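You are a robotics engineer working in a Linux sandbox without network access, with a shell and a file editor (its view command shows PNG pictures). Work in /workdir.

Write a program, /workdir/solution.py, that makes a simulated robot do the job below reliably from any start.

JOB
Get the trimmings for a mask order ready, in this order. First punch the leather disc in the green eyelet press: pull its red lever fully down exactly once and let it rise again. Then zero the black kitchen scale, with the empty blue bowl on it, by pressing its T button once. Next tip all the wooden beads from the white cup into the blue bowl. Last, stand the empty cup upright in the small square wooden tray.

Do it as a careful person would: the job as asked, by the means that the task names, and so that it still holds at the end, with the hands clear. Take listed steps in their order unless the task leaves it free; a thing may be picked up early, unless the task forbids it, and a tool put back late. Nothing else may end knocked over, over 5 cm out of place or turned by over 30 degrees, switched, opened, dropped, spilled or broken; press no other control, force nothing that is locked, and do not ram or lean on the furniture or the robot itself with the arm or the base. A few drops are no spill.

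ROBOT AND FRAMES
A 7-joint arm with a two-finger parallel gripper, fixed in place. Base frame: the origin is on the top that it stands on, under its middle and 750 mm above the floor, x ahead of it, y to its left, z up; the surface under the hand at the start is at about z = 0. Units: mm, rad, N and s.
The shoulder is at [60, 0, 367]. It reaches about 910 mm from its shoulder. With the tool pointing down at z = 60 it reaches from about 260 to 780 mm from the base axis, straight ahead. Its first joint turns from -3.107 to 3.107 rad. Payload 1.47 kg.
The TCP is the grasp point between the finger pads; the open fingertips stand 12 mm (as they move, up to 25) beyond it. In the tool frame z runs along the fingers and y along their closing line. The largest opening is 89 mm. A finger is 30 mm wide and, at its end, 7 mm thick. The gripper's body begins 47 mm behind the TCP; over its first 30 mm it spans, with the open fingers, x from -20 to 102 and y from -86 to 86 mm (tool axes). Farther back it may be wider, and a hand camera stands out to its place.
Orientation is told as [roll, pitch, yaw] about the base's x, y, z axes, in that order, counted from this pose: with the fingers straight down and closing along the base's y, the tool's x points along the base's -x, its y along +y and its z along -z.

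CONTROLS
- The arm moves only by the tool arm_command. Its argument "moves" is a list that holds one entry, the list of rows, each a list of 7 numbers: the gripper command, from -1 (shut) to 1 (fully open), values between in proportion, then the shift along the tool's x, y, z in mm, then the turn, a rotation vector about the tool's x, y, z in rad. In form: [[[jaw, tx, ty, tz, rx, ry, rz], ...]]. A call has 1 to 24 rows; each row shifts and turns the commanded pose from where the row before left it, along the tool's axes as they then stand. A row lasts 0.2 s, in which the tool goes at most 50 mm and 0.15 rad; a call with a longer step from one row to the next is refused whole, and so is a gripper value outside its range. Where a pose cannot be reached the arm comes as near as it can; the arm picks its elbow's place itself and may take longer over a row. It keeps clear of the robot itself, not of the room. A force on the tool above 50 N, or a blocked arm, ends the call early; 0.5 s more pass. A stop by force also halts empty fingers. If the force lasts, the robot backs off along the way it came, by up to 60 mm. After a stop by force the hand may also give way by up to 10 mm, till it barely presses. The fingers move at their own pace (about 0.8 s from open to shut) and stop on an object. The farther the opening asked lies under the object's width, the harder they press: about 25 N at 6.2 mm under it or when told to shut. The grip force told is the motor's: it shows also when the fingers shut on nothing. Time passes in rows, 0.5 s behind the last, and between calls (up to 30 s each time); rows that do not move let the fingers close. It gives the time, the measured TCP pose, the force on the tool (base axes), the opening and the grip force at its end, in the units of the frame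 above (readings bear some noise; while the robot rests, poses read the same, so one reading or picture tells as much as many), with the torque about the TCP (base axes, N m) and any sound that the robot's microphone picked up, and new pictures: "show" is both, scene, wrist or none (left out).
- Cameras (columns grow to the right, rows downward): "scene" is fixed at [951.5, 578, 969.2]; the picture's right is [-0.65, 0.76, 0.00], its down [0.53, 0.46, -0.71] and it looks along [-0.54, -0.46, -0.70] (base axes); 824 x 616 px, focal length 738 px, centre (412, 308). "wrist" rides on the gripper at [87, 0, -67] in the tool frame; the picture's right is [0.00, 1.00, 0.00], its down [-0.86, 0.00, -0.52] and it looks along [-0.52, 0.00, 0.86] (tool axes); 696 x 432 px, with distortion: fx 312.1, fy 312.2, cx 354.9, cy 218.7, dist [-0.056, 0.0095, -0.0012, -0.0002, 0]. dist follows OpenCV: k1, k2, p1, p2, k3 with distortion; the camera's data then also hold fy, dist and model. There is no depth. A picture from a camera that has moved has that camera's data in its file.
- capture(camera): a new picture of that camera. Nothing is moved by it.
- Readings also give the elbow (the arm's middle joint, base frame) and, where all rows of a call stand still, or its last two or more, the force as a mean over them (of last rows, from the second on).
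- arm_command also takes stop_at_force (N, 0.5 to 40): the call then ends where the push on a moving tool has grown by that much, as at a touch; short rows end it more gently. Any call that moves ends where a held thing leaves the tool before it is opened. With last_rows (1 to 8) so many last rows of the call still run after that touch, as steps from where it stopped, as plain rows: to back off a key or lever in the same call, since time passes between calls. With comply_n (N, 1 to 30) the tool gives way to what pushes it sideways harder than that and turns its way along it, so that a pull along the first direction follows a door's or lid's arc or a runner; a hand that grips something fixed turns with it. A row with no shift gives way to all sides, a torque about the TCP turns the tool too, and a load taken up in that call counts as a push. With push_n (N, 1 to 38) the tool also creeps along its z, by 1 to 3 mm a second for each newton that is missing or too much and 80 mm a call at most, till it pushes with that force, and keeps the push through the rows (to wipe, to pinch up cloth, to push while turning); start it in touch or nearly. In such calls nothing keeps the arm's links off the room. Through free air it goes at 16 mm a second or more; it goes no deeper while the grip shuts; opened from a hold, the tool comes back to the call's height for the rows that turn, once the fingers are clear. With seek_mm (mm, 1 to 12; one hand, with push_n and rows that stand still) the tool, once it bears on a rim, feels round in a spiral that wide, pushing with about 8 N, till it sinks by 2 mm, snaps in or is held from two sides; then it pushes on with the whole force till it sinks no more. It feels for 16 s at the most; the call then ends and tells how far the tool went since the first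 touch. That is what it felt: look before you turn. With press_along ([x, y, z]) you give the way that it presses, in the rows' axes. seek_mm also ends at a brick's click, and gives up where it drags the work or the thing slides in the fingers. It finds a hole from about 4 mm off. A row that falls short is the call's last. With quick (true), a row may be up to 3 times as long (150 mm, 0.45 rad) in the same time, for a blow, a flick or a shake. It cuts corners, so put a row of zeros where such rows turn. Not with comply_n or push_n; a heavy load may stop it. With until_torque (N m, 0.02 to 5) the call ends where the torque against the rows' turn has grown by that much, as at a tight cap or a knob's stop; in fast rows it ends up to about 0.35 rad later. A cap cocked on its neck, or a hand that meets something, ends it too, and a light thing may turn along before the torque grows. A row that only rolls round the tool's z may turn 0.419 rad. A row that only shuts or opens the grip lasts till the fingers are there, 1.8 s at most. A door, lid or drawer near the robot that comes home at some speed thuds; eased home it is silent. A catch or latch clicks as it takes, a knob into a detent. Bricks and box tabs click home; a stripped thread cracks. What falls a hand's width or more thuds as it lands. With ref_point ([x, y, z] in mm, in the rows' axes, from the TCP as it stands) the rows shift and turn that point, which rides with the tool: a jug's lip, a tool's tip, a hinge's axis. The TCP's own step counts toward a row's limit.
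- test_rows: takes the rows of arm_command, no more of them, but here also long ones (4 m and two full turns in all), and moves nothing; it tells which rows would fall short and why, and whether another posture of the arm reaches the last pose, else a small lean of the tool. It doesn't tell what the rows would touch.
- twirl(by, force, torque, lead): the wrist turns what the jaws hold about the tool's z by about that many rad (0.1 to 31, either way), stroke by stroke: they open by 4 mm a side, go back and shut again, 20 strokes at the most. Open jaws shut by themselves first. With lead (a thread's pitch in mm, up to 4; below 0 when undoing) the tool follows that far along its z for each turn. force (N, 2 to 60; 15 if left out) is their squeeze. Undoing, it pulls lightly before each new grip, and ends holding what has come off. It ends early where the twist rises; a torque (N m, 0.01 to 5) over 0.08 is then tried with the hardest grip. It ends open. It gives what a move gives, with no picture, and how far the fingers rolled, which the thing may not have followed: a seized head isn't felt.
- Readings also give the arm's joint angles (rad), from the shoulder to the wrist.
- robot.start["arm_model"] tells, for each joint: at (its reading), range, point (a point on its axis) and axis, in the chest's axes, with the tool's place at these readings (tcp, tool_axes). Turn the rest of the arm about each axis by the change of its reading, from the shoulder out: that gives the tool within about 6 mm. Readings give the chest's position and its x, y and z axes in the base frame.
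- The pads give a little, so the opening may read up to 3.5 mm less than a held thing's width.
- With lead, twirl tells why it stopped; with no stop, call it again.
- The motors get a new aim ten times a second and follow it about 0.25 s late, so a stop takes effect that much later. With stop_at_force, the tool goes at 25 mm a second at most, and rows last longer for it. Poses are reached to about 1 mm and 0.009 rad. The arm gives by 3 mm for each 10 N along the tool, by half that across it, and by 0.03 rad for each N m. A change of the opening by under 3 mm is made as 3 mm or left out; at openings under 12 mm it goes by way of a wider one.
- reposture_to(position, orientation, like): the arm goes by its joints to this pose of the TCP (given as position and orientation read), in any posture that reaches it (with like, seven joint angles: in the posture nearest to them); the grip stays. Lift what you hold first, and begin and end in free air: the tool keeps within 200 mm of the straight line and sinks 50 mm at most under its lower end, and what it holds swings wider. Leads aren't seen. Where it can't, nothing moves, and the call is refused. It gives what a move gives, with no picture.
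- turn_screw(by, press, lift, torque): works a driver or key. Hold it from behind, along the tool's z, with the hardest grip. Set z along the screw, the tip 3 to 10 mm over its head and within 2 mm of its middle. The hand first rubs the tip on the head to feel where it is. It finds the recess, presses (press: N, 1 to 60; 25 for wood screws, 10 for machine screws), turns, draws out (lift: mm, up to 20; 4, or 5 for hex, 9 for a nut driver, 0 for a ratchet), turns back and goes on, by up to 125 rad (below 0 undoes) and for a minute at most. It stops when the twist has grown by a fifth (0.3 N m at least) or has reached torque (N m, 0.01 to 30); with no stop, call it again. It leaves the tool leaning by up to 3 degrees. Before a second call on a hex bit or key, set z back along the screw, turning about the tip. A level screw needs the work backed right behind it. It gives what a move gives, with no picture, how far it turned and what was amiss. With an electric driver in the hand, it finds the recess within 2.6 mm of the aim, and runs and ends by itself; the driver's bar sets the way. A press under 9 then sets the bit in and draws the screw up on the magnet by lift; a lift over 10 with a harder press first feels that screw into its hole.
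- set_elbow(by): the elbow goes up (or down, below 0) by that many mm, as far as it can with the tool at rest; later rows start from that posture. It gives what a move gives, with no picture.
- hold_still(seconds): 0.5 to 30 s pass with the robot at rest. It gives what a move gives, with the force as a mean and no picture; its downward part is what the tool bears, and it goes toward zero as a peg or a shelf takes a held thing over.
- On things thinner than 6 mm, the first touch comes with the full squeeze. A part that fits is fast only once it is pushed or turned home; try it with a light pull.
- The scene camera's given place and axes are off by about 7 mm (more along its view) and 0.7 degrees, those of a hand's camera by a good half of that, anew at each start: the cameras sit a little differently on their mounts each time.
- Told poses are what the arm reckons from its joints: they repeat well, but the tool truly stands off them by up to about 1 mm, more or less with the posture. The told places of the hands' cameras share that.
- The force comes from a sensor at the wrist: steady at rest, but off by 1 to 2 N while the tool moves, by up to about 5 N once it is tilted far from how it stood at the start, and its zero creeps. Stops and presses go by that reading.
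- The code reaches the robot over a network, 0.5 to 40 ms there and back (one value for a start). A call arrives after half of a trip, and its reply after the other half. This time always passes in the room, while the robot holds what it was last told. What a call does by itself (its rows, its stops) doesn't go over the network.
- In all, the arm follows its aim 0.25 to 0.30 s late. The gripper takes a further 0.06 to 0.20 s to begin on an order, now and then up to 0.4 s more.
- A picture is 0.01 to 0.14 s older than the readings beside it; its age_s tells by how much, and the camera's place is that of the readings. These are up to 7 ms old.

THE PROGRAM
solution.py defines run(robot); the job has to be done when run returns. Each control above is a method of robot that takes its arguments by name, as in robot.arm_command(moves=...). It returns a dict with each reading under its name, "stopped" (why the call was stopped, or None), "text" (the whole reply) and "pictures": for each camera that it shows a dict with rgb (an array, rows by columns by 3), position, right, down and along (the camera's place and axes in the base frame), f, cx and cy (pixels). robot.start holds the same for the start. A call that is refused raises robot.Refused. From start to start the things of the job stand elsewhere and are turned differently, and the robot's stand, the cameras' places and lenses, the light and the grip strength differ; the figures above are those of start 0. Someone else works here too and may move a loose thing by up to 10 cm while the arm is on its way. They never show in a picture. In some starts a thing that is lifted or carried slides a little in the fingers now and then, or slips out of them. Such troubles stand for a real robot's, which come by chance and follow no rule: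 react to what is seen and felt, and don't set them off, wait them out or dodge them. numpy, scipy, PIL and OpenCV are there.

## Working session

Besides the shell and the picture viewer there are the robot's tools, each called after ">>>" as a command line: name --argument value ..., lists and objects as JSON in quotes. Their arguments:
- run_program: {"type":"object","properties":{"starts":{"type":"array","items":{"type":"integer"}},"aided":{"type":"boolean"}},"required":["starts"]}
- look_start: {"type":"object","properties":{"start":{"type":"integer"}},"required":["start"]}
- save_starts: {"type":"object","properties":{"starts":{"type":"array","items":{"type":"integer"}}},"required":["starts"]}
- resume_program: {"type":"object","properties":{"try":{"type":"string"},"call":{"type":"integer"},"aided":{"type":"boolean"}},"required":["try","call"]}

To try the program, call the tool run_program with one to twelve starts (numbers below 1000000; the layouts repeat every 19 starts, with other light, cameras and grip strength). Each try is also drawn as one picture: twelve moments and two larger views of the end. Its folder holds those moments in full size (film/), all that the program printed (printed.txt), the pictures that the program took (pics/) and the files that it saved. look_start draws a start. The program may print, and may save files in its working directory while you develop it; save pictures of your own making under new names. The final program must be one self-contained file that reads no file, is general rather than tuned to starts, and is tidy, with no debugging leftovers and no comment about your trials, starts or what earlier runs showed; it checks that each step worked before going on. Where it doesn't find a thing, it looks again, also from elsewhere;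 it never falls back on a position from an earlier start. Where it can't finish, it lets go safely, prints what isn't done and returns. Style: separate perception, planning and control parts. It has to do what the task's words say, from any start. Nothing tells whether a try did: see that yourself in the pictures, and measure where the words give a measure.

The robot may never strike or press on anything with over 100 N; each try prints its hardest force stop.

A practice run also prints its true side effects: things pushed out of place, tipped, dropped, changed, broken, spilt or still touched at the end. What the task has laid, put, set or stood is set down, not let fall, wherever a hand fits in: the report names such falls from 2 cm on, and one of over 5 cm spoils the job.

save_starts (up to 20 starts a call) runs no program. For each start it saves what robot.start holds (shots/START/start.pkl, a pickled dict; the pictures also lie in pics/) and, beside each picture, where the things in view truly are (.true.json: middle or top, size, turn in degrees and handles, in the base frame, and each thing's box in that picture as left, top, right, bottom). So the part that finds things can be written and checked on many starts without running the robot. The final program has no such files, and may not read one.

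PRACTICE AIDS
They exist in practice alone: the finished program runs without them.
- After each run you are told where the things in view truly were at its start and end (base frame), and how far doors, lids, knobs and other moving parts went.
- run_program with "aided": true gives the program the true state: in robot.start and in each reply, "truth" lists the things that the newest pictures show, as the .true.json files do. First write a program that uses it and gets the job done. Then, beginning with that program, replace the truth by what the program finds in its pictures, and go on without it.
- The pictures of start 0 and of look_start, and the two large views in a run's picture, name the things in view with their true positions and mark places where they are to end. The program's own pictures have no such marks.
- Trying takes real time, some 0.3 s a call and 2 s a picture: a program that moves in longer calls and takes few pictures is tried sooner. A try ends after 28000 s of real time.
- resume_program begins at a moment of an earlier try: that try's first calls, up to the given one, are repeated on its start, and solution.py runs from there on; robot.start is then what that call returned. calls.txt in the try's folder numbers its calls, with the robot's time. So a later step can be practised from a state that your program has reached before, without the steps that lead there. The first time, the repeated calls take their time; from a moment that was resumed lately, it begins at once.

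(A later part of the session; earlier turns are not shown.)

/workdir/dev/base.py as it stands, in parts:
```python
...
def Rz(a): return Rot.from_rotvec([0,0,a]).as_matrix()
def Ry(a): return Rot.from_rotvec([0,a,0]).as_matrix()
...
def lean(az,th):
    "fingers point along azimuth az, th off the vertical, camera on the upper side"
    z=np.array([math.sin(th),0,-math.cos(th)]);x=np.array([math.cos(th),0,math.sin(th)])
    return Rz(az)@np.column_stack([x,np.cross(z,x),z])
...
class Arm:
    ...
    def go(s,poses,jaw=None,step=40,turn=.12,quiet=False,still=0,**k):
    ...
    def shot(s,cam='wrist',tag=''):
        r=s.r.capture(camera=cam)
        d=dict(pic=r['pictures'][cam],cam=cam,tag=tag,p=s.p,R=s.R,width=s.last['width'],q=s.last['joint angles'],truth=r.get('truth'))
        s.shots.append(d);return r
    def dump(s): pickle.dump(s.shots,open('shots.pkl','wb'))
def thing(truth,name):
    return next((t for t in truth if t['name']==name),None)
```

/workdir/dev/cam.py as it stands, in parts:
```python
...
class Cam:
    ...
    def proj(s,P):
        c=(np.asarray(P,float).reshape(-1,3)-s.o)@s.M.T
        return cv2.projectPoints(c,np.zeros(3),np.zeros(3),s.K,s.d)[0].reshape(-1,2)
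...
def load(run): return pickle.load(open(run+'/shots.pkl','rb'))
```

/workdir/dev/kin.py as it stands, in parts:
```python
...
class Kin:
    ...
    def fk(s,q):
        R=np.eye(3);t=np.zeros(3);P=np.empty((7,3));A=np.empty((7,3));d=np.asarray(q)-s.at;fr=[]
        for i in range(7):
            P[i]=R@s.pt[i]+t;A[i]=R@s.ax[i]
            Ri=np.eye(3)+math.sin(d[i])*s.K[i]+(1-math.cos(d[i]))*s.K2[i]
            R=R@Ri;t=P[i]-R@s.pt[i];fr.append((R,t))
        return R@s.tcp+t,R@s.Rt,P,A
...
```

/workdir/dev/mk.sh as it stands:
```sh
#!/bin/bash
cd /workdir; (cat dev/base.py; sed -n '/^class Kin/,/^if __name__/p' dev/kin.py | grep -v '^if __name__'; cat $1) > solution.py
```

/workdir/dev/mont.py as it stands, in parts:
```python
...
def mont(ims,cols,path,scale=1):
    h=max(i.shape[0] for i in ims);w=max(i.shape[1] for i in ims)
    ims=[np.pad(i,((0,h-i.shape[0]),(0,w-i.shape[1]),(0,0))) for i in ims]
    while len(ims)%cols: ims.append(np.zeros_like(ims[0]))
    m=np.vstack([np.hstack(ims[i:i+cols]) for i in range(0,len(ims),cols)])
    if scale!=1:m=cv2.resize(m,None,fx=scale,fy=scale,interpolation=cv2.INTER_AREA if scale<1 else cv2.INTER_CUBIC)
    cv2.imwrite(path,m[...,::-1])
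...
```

View /workdir/pics/m.png

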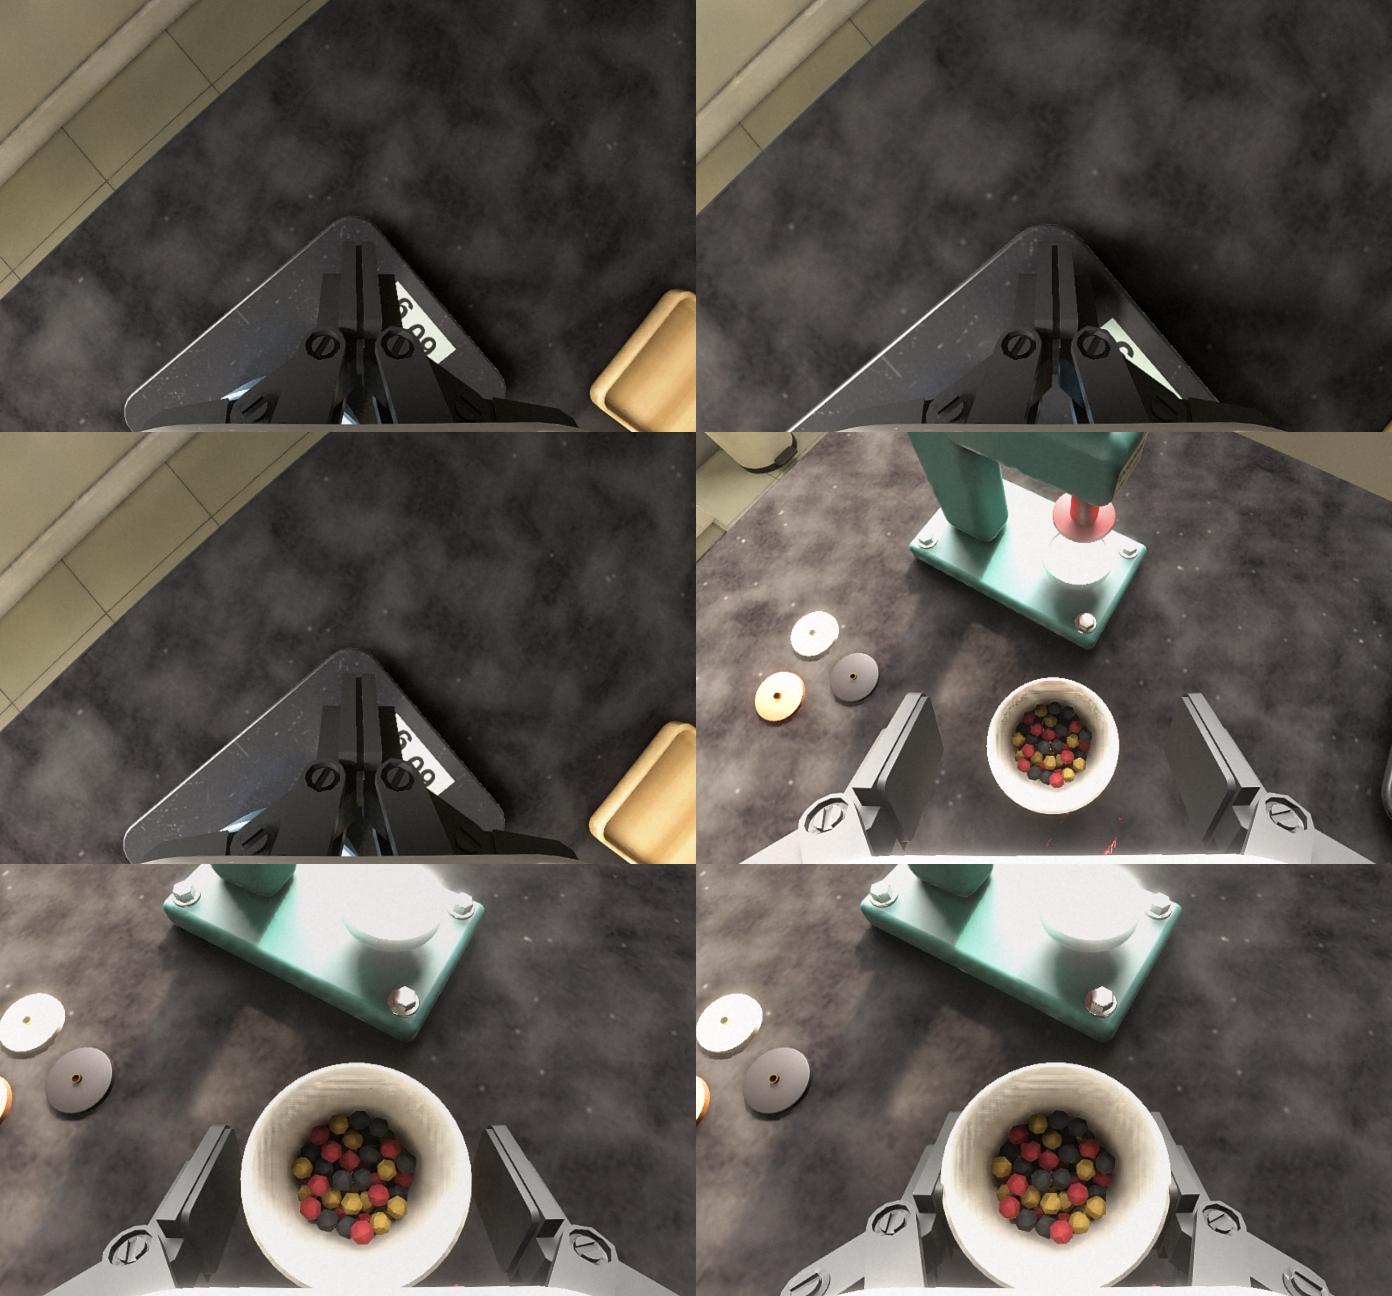

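```bash
cd /workdir/dev; cat > ex5.py <<'E'
def run(robot):
    np.set_printoptions(precision=2,suppress=True,linewidth=150)
    a=Arm(robot);a.jaw=-1;D=math.radians;th=D(48)
    b=np.array([659,90,0.])
    def tool(lip,beta,al):
        C=Rz(D(beta))@Ry(D(al));return lip+C@np.array([-36.,0,-20]),C@lean(0,th)
    def pour(al,beta):
        z=np.interp(al,[0,30,45,60,75,90,105,120],[138,122,109,95,81,75,76,84])
        s=np.interp(al,[0,60,90,120],[-10,-14,-18,-14])
        return tool(b+[s*math.cos(D(beta)),s*math.sin(D(beta)),z],beta,al)
    a.go([(a.p+[30,-40,20],a.R)],step=25)
    a.go([pour(0,50)],step=25)
    a.go([pour(al,50+al) for al in range(5,51,5)]);a.shot('wrist')
    for lo,hi in((50,66),(66,76),(76,86),(86,96),(96,106),(106,112)):
        r=a.go([pour(al,100) for al in np.arange(lo+1,hi+.1,1.)]);print(hi,r.get('sound'),thing(r['truth'],'bead cup'));a.shot('wrist')
    a.shot('scene')
    a.go([pour(al,100) for al in range(105,49,-5)]+[pour(al,50+al) for al in range(45,-1,-5)])
    a.go([tool(np.array([600,60,230.]),10,0)]);a.shot('wrist');a.shot('scene');print(a.last['truth'])
    a.dump()
E
./mk.sh dev/ex5.py
```

```text
(no output)
```

>>> resume_program --try "005_start0" --call 49 --aided true

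```text
start 0: the program ran to its end; ended at 86 s after 21 calls; force stops 0; side effects: bead cup is still touched; picture: runs/006_start0/film.png
truly, at the start (base frame, mm): press lever middle [386.0, 321.0, 224.0], turned to -0.0 degrees (shut 0.0, open 65.0); kitchen scale tare button middle [771.0, 56.0, 19.0], slid to -0.0 (shut 0.0, open 2.0); bead cup middle [347.0, 195.0, 30.0], turned 11.0 degrees; sorting bowl middle [659.0, 90.0, 41.0], turned 45.0 degrees; wooden tray top [699.0, -192.0, 4.0], turned -32.0 degrees; press ram middle [396.0, 311.0, 109.0], slid to -0.0 (shut 0.0, open 24.0)
truly, at the end (base frame, mm): press lever middle [386.0, 321.0, 224.0], turned to -0.0 degrees (shut 0.0, open 65.0); kitchen scale tare button middle [772.0, 56.0, 19.0], slid to -0.0 (shut 0.0, open 2.0); bead cup middle [572.0, 58.0, 202.0], turned -58.0 degrees; sorting bowl middle [659.0, 90.0, 41.0], turned 45.0 degrees; wooden tray top [699.0, -192.0, 4.0], turned -32.0 degrees; kitchen scale middle [672.0, 78.0, 9.0], turned 45.0 degrees; index card middle [502.0, -21.0, 0.0], turned 135.0 degrees; rubber stamp middle [594.0, -113.0, 39.0], turned 45.0 degrees; ink pad middle [368.0, -85.0, 8.0], turned 45.0 degrees; press ram middle [396.0, 311.0, 109.0], slid to -0.0 (shut 0.0, open 24.0); leather disc middle [396.0, 311.0, 75.0], turned 45.0 degrees; zero key middle [472.0, -214.0, 25.0], slid to -0.0 (shut 0.0, open 2.0); wooden tray middle [699.0, -192.0, 6.0], turned -32.0 degrees; row counter middle [445.0, -219.0, 12.0], turned 45.0 degrees; count key middle [444.0, -242.0, 25.0], slid to -0.0 (shut 0.0, open 2.0); lint roller middle [228.0, 5.0, 19.0], turned 114.0 degrees
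truly, parts that move: press lever turns from 0 (shut) to 65 (open) degrees: -0 at the start, -0 to 65 on the way, -0 at the end; kitchen scale tare button slides from 0 (shut) to 2 (open) mm: -0 at the start, -0 to 2 on the way, -0 at the end; press ram slides from 0 (shut) to 24 (open) mm: -0 at the start, -0 to 23.5 on the way, -0 at the end; roll of sticky tape turns from 0 (shut) to 360 (open) degrees: 0 at the start, 0 to 0 on the way, 0 at the end; zero key slides from 0 (shut) to 2 (open) mm: -0 at the start, -0 to -0 on the way, -0 at the end; count key slides from 0 (shut) to 2 (open) mm: -0 at the start, -0 to -0 on the way, -0 at the end
[1.251, 0.321, -1.068, 2.367, 2.501, 0.284, -2.292] F [0.7, 0.2, -1.3] w 62.7 t 86.3
[{'name': 'press lever', 'centre': [386.0, 321.0, 224.0], 'handles': [[407.0, 300.0, 334.0]], 'moves': 'turns', 'axis': [0.71, 0.71, 0.0], 'pivot': [375.0, 332.0, 165.0], 'now': -0.0, 'shut_open': [0.0, 65.0]}, {'name': 'kitchen scale tare button', 'centre': [772.0, 56.0, 19.0], 'handles': [[772.0, 56.0, 21.0]], 'moves': 'slides', 'axis': [0.0, 0.0, -1.0], 'now': -0.0, 'shut_open': [0.0, 2.0]}, {'name': 'bead cup', 'centre': [572.0, 58.0, 202.0], 'size': [66.0, 64.0, 60.0], 'yaw': -58.0, 'tilt': 2, 'foot_top_z': [170.0, 234.0]}, {'name': 'sorting bowl', 'centre': [659.0, 90.0, 41.0], 'size': [110.0, 107.0, 46.0], 'yaw': 45.0, 'tilt': 0, 'foot_top_z': [18.0, 64.0]}, {'name': 'wooden tray', 'top': [699.0, -192.0, 4.0], 'size': [92.0, 92.0], 'yaw': -32.0}, {'name': 'kitchen scale', 'centre': [672.0, 78.0, 9.0], 'size': [170.0, 220.0, 18.0], 'yaw': 45.0, 'tilt': 0, 'foot_top_z': [0.0, 18.0]}, {'name': 'index card', 'centre': [502.0, -21.0, 0.0], 'size': [127.0, 76.0, 0.0], 'yaw': 135.0, 'tilt': 0, 'foot_top_z': [0.0, 0.0]}, {'name': 'rubber stamp',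 'centre': [594.0, -113.0, 39.0], 'size': [62.0, 32.0, 78.0], 'yaw': 45.0, 'tilt': 0, 'foot_top_z': [0.0, 78.0], 'handles': [[594.0, -113.0, 61.0]]}, {'name': 'ink pad', 'centre': [368.0, -85.0, 8.0], 'size': [110.0, 144.0, 16.0], 'yaw': 45.0, 'tilt': 0, 'foot_top_z': [0.0, 16.0]}, {'name': 'press ram', 'centre': [396.0, 311.0, 109.0], 'moves': 'slides', 'axis': [0.0, 0.0, -1.0], 'now': -0.0, 'shut_open': [0.0, 24.0]}, {'name': 'leather disc', 'centre': [396.0, 311.0, 75.0], 'size': [36.0, 36.0, 4.0], 'yaw': 45.0, 'tilt': 0, 'foot_top_z': [72.0, 77.0]}, {'name': 'zero key', 'centre': [472.0, -214.0, 25.0], 'handles': [[472.0, -214.0, 27.0]], 'moves': 'slides', 'axis': [0.0, 0.0, -1.0], 'now': -0.0, 'shut_open': [0.0, 2.0]}, {'name': 'wooden tray', 'centre': [699.0, -192.0, 6.0], 'size': [105.0, 105.0, 12.0], 'yaw': -32.0, 'tilt': 0, 'foot_top_z': [0.0, 12.0]}, {'name': 'row counter', 'centre': [445.0, -219.0, 12.0], 'size': [85.0, 75.0, 24.0], 'yaw': 45.0, 'tilt': 0, 'foot_top_z': [0.0, 24.0]}, {'name': 'count key', 'centre': [444.0, -242.0, 25.0], 'handles': [[444.0, -242.0, 27.0]], 'moves': 'slides', 'axis': [0.0, 0.0, -1.0], 'now': -0.0, 'shut_open': [0.0, 2.0]}, {'name': 'lint roller', 'centre': [228.0, 5.0, 19.0], 'size': [109.0, 24.0, 24.0], 'yaw': 114.0, 'tilt': 9, 'foot_top_z': [-1.0, 38.0], 'handles': [[230.0, 0.0, 18.0]]}]
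```

```bash
cd /workdir; d=$(ls -d runs/* | tail -1); head -16 $d/printed.txt | cut -c1-170; python3 -c "
import sys;sys.path.insert(0,'dev')
from cam import *;from mont import mont
S=load('$d');mont([s['pic']['rgb'] if s['cam']=='wrist' else s['pic']['rgb'][184:616,:696] for s in S][1:],3,'pics/m.png',.75)"
```

```text
go err [-0.5  0.   0.4] 0.002 q [0.511, 0.162, -0.4, 2.737, 1.717, 0.834, -2.786] F [0.9, 1.0, -2.0] w 65.0 t 61.3
go err [-0.9 -0.6  0.1] 0.006 q [0.349, 0.618, -0.454, 2.068, 1.785, 0.846, -2.377] F [0.7, 0.8, -2.5] w 65.0 t 64.1
go err [-0.1 -0.4  0.6] 0.005 q [0.642, 0.894, -0.728, 1.588, 0.66, 0.92, -2.046] F [-0.2, -0.2, -0.8] w 63.5 t 68.6
go err [-0.5 -0.2 -0.4] 0.005 q [0.843, 1.004, -0.869, 1.611, 0.525, 0.848, -1.85] F [-0.2, -0.1, -0.2] w 63.5 t 72.4
66 None {'name': 'bead cup', 'centre': [667.0, 38.0, 106.0], 'size': [66.0, 64.0, 60.0], 'yaw': 19.0, 'tilt': 68, 'foot_top_z': [55.0, 157.0]}
go err [-0.1 -0.6 -0.3] 0.007 q [0.939, 1.1, -0.941, 1.593, 0.436, 0.848, -1.716] F [-0.5, -0.1, 0.3] w 63.5 t 75.0
76 None {'name': 'bead cup', 'centre': [667.0, 39.0, 104.0], 'size': [66.0, 64.0, 60.0], 'yaw': 15.0, 'tilt': 78, 'foot_top_z': [55.0, 152.0]}
go err [-0.4 -0.4  0.3] 0.006 q [1.033, 1.216, -1.021, 1.56, 0.367, 0.885, -1.599] F [-0.5, 0.0, 0.3] w 63.5 t 77.5
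86 None {'name': 'bead cup', 'centre': [666.0, 43.0, 106.0], 'size': [66.0, 64.0, 60.0], 'yaw': 10.0, 'tilt': 88, 'foot_top_z': [62.0, 150.0]}
STOP stopped in row 7: the arm was blocked (forearm on something outside); the commanded pose is now the measured one
go err [  3.1 -15.7   9.8] 0.085 q [1.056, 1.257, -1.063, 1.545, 0.319, 0.911, -1.536] F [-2.0, 2.0, -1.3] w 63.5 t 79.4
96 None {'name': 'bead cup', 'centre': [669.0, 34.0, 118.0], 'size': [66.0, 64.0, 60.0], 'yaw': 7.0, 'tilt': 93, 'foot_top_z': [74.0, 163.0]}
STOP stopped in row 2: the arm was blocked (forearm on something outside); the commanded pose is now the measured one
go err [  9.6 -33.2  20.9] 0.225 q [1.058, 1.26, -1.091, 1.543, 0.297, 0.916, -1.506] F [-0.5, 0.0, 0.6] w 63.5 t 80.3
106 None {'name': 'bead cup', 'centre': [674.0, 24.0, 133.0], 'size': [66.0, 64.0, 60.0], 'yaw': 5.0, 'tilt': 96, 'foot_top_z': [88.0, 178.0]}
STOP stopped in row 3: the arm was blocked (forearm on something outside); the commanded pose is now the measured one
```

View /workdir/pics/m.png

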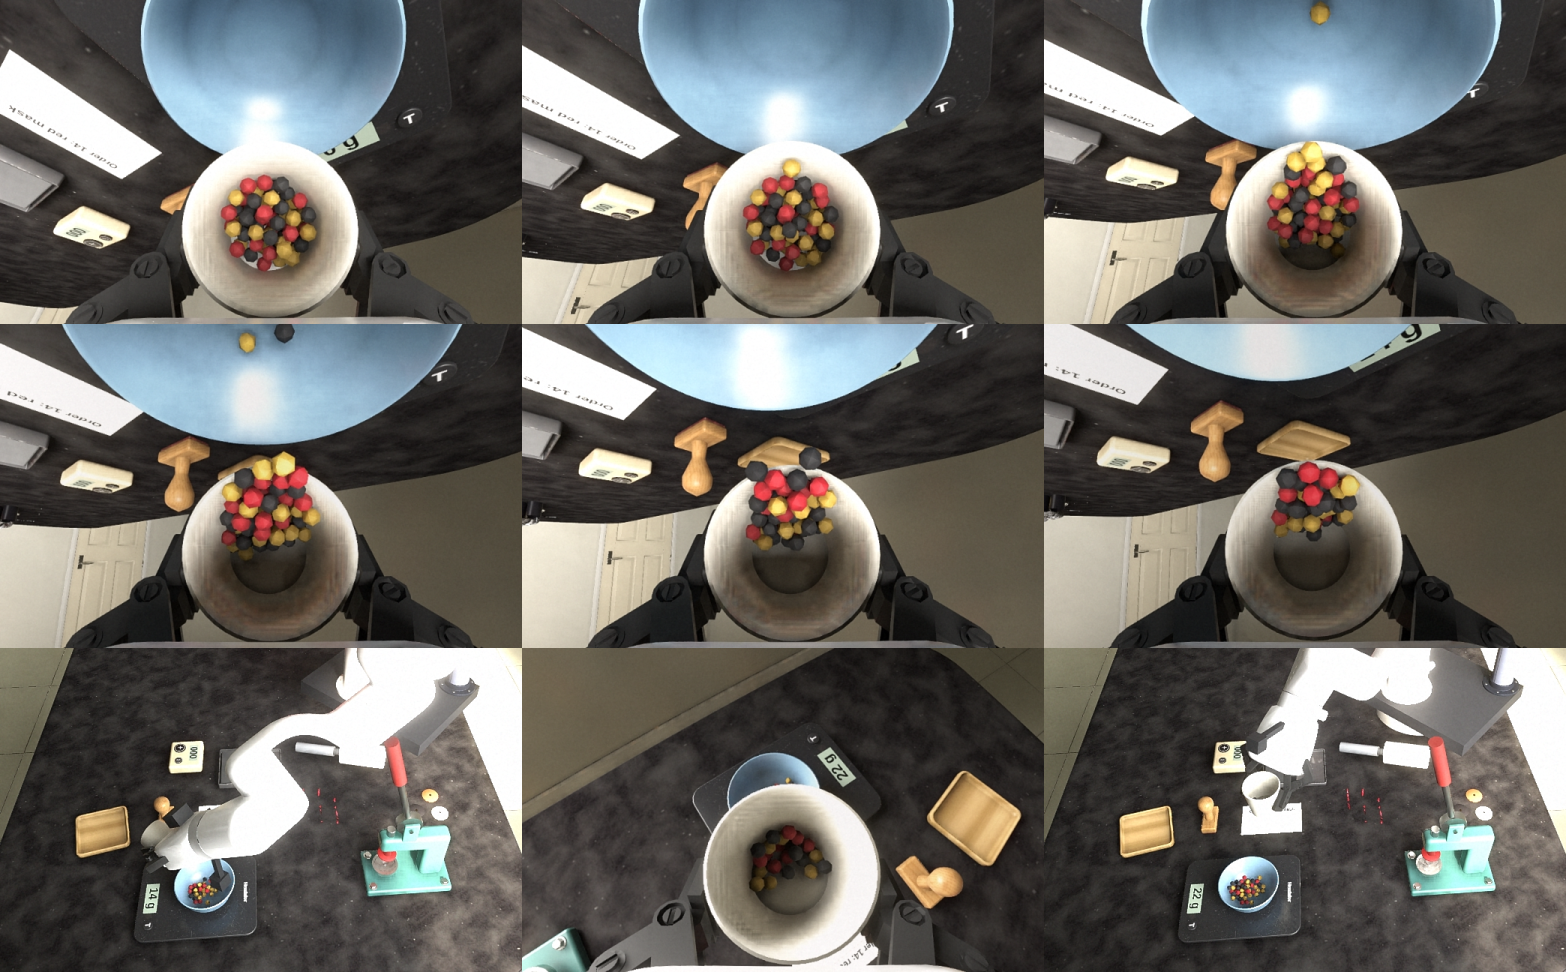

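```bash
cd /workdir/dev; cat > ov.py <<'E'
from cam import *;from kin import Kin;from mont import mont
np.set_printoptions(precision=1,suppress=True)
st=pickle.load(open('/workdir/shots/0/start.pkl','rb'));K=Kin(st)
x,R,P,A=K.fk([1.056,1.257,-1.063,1.545,0.319,0.911,-1.536])
f=np.array([.7071,-.7071,0]);l=f*.2588+[0,0,.9659];piv=np.array([375,332,165.])
for r in(120,170,220):
    d=piv+l*r-P[5];print(r,'along5',d@A[4],'along6',d@A[5],'n',d@np.cross(A[5],A[4]), 'a4',d@A[3],'n4',d@np.cross(A[3],A[4]))
ims=[]
for i in (2,17,18,4,13,6):
    st=pickle.load(open(f'/workdir/shots/{i}/start.pkl','rb'));ims.append((st['pictures']['scene'],st['joint angles']))
ims=ims[:3]
S=load('../runs/002_start0');ims+=[(S[i]['pic'],S[i]['q']) for i in(13,19)]
S=load('../runs/006_start0');ims+=[(S[7]['pic'],S[7]['q'])]
out=[]
for pic,q in ims:
    c=Cam(pic);im=(255*(c.rgb/255.)**2).astype(np.uint8).copy();x,R,P,A=K.fk(q)
    sp=[(P[1]+A[2]*t,70) for t in(0,100,200)]+[(P[3],75)]+[(P[5]-A[4]*t,65) for t in(0,70,140,210,280)]+[(x-R[:,2]*t,48) for t in(165,210,255)]
    for p,r in sp:
        u=c.proj(p)[0];cv2.circle(im,(int(u[0]),int(u[1])),int(r*pic['f']/((p-c.o)@c.M[2])),(0,200,0),1)
    for j,col in((3,(255,0,0)),(5,(0,0,255))):
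        u=c.proj([P[j],P[j]+A[j]*100]).astype(int);cv2.arrowedLine(im,tuple(u[0]),tuple(u[1]),col,2)
    out.append(im[:420,150:700])
mont(out,3,'../pics/m.png')
E
python3 ov.py
```

```text
120 along5 -164.58018230506502 along6 118.864763788406 n 25.663400095764622 a4 120.92668112374236 n4 -12.910537427774022
170 along5 -176.2348425650246 along6 77.84650603350103 n -0.4422041674968443 a4 73.79118577476963 n4 -24.83420845832188
220 along5 -187.88950282498422 along6 36.82824827859603 n -26.54780843075833 a4 26.655690425796866 n4 -36.757879488869754
```

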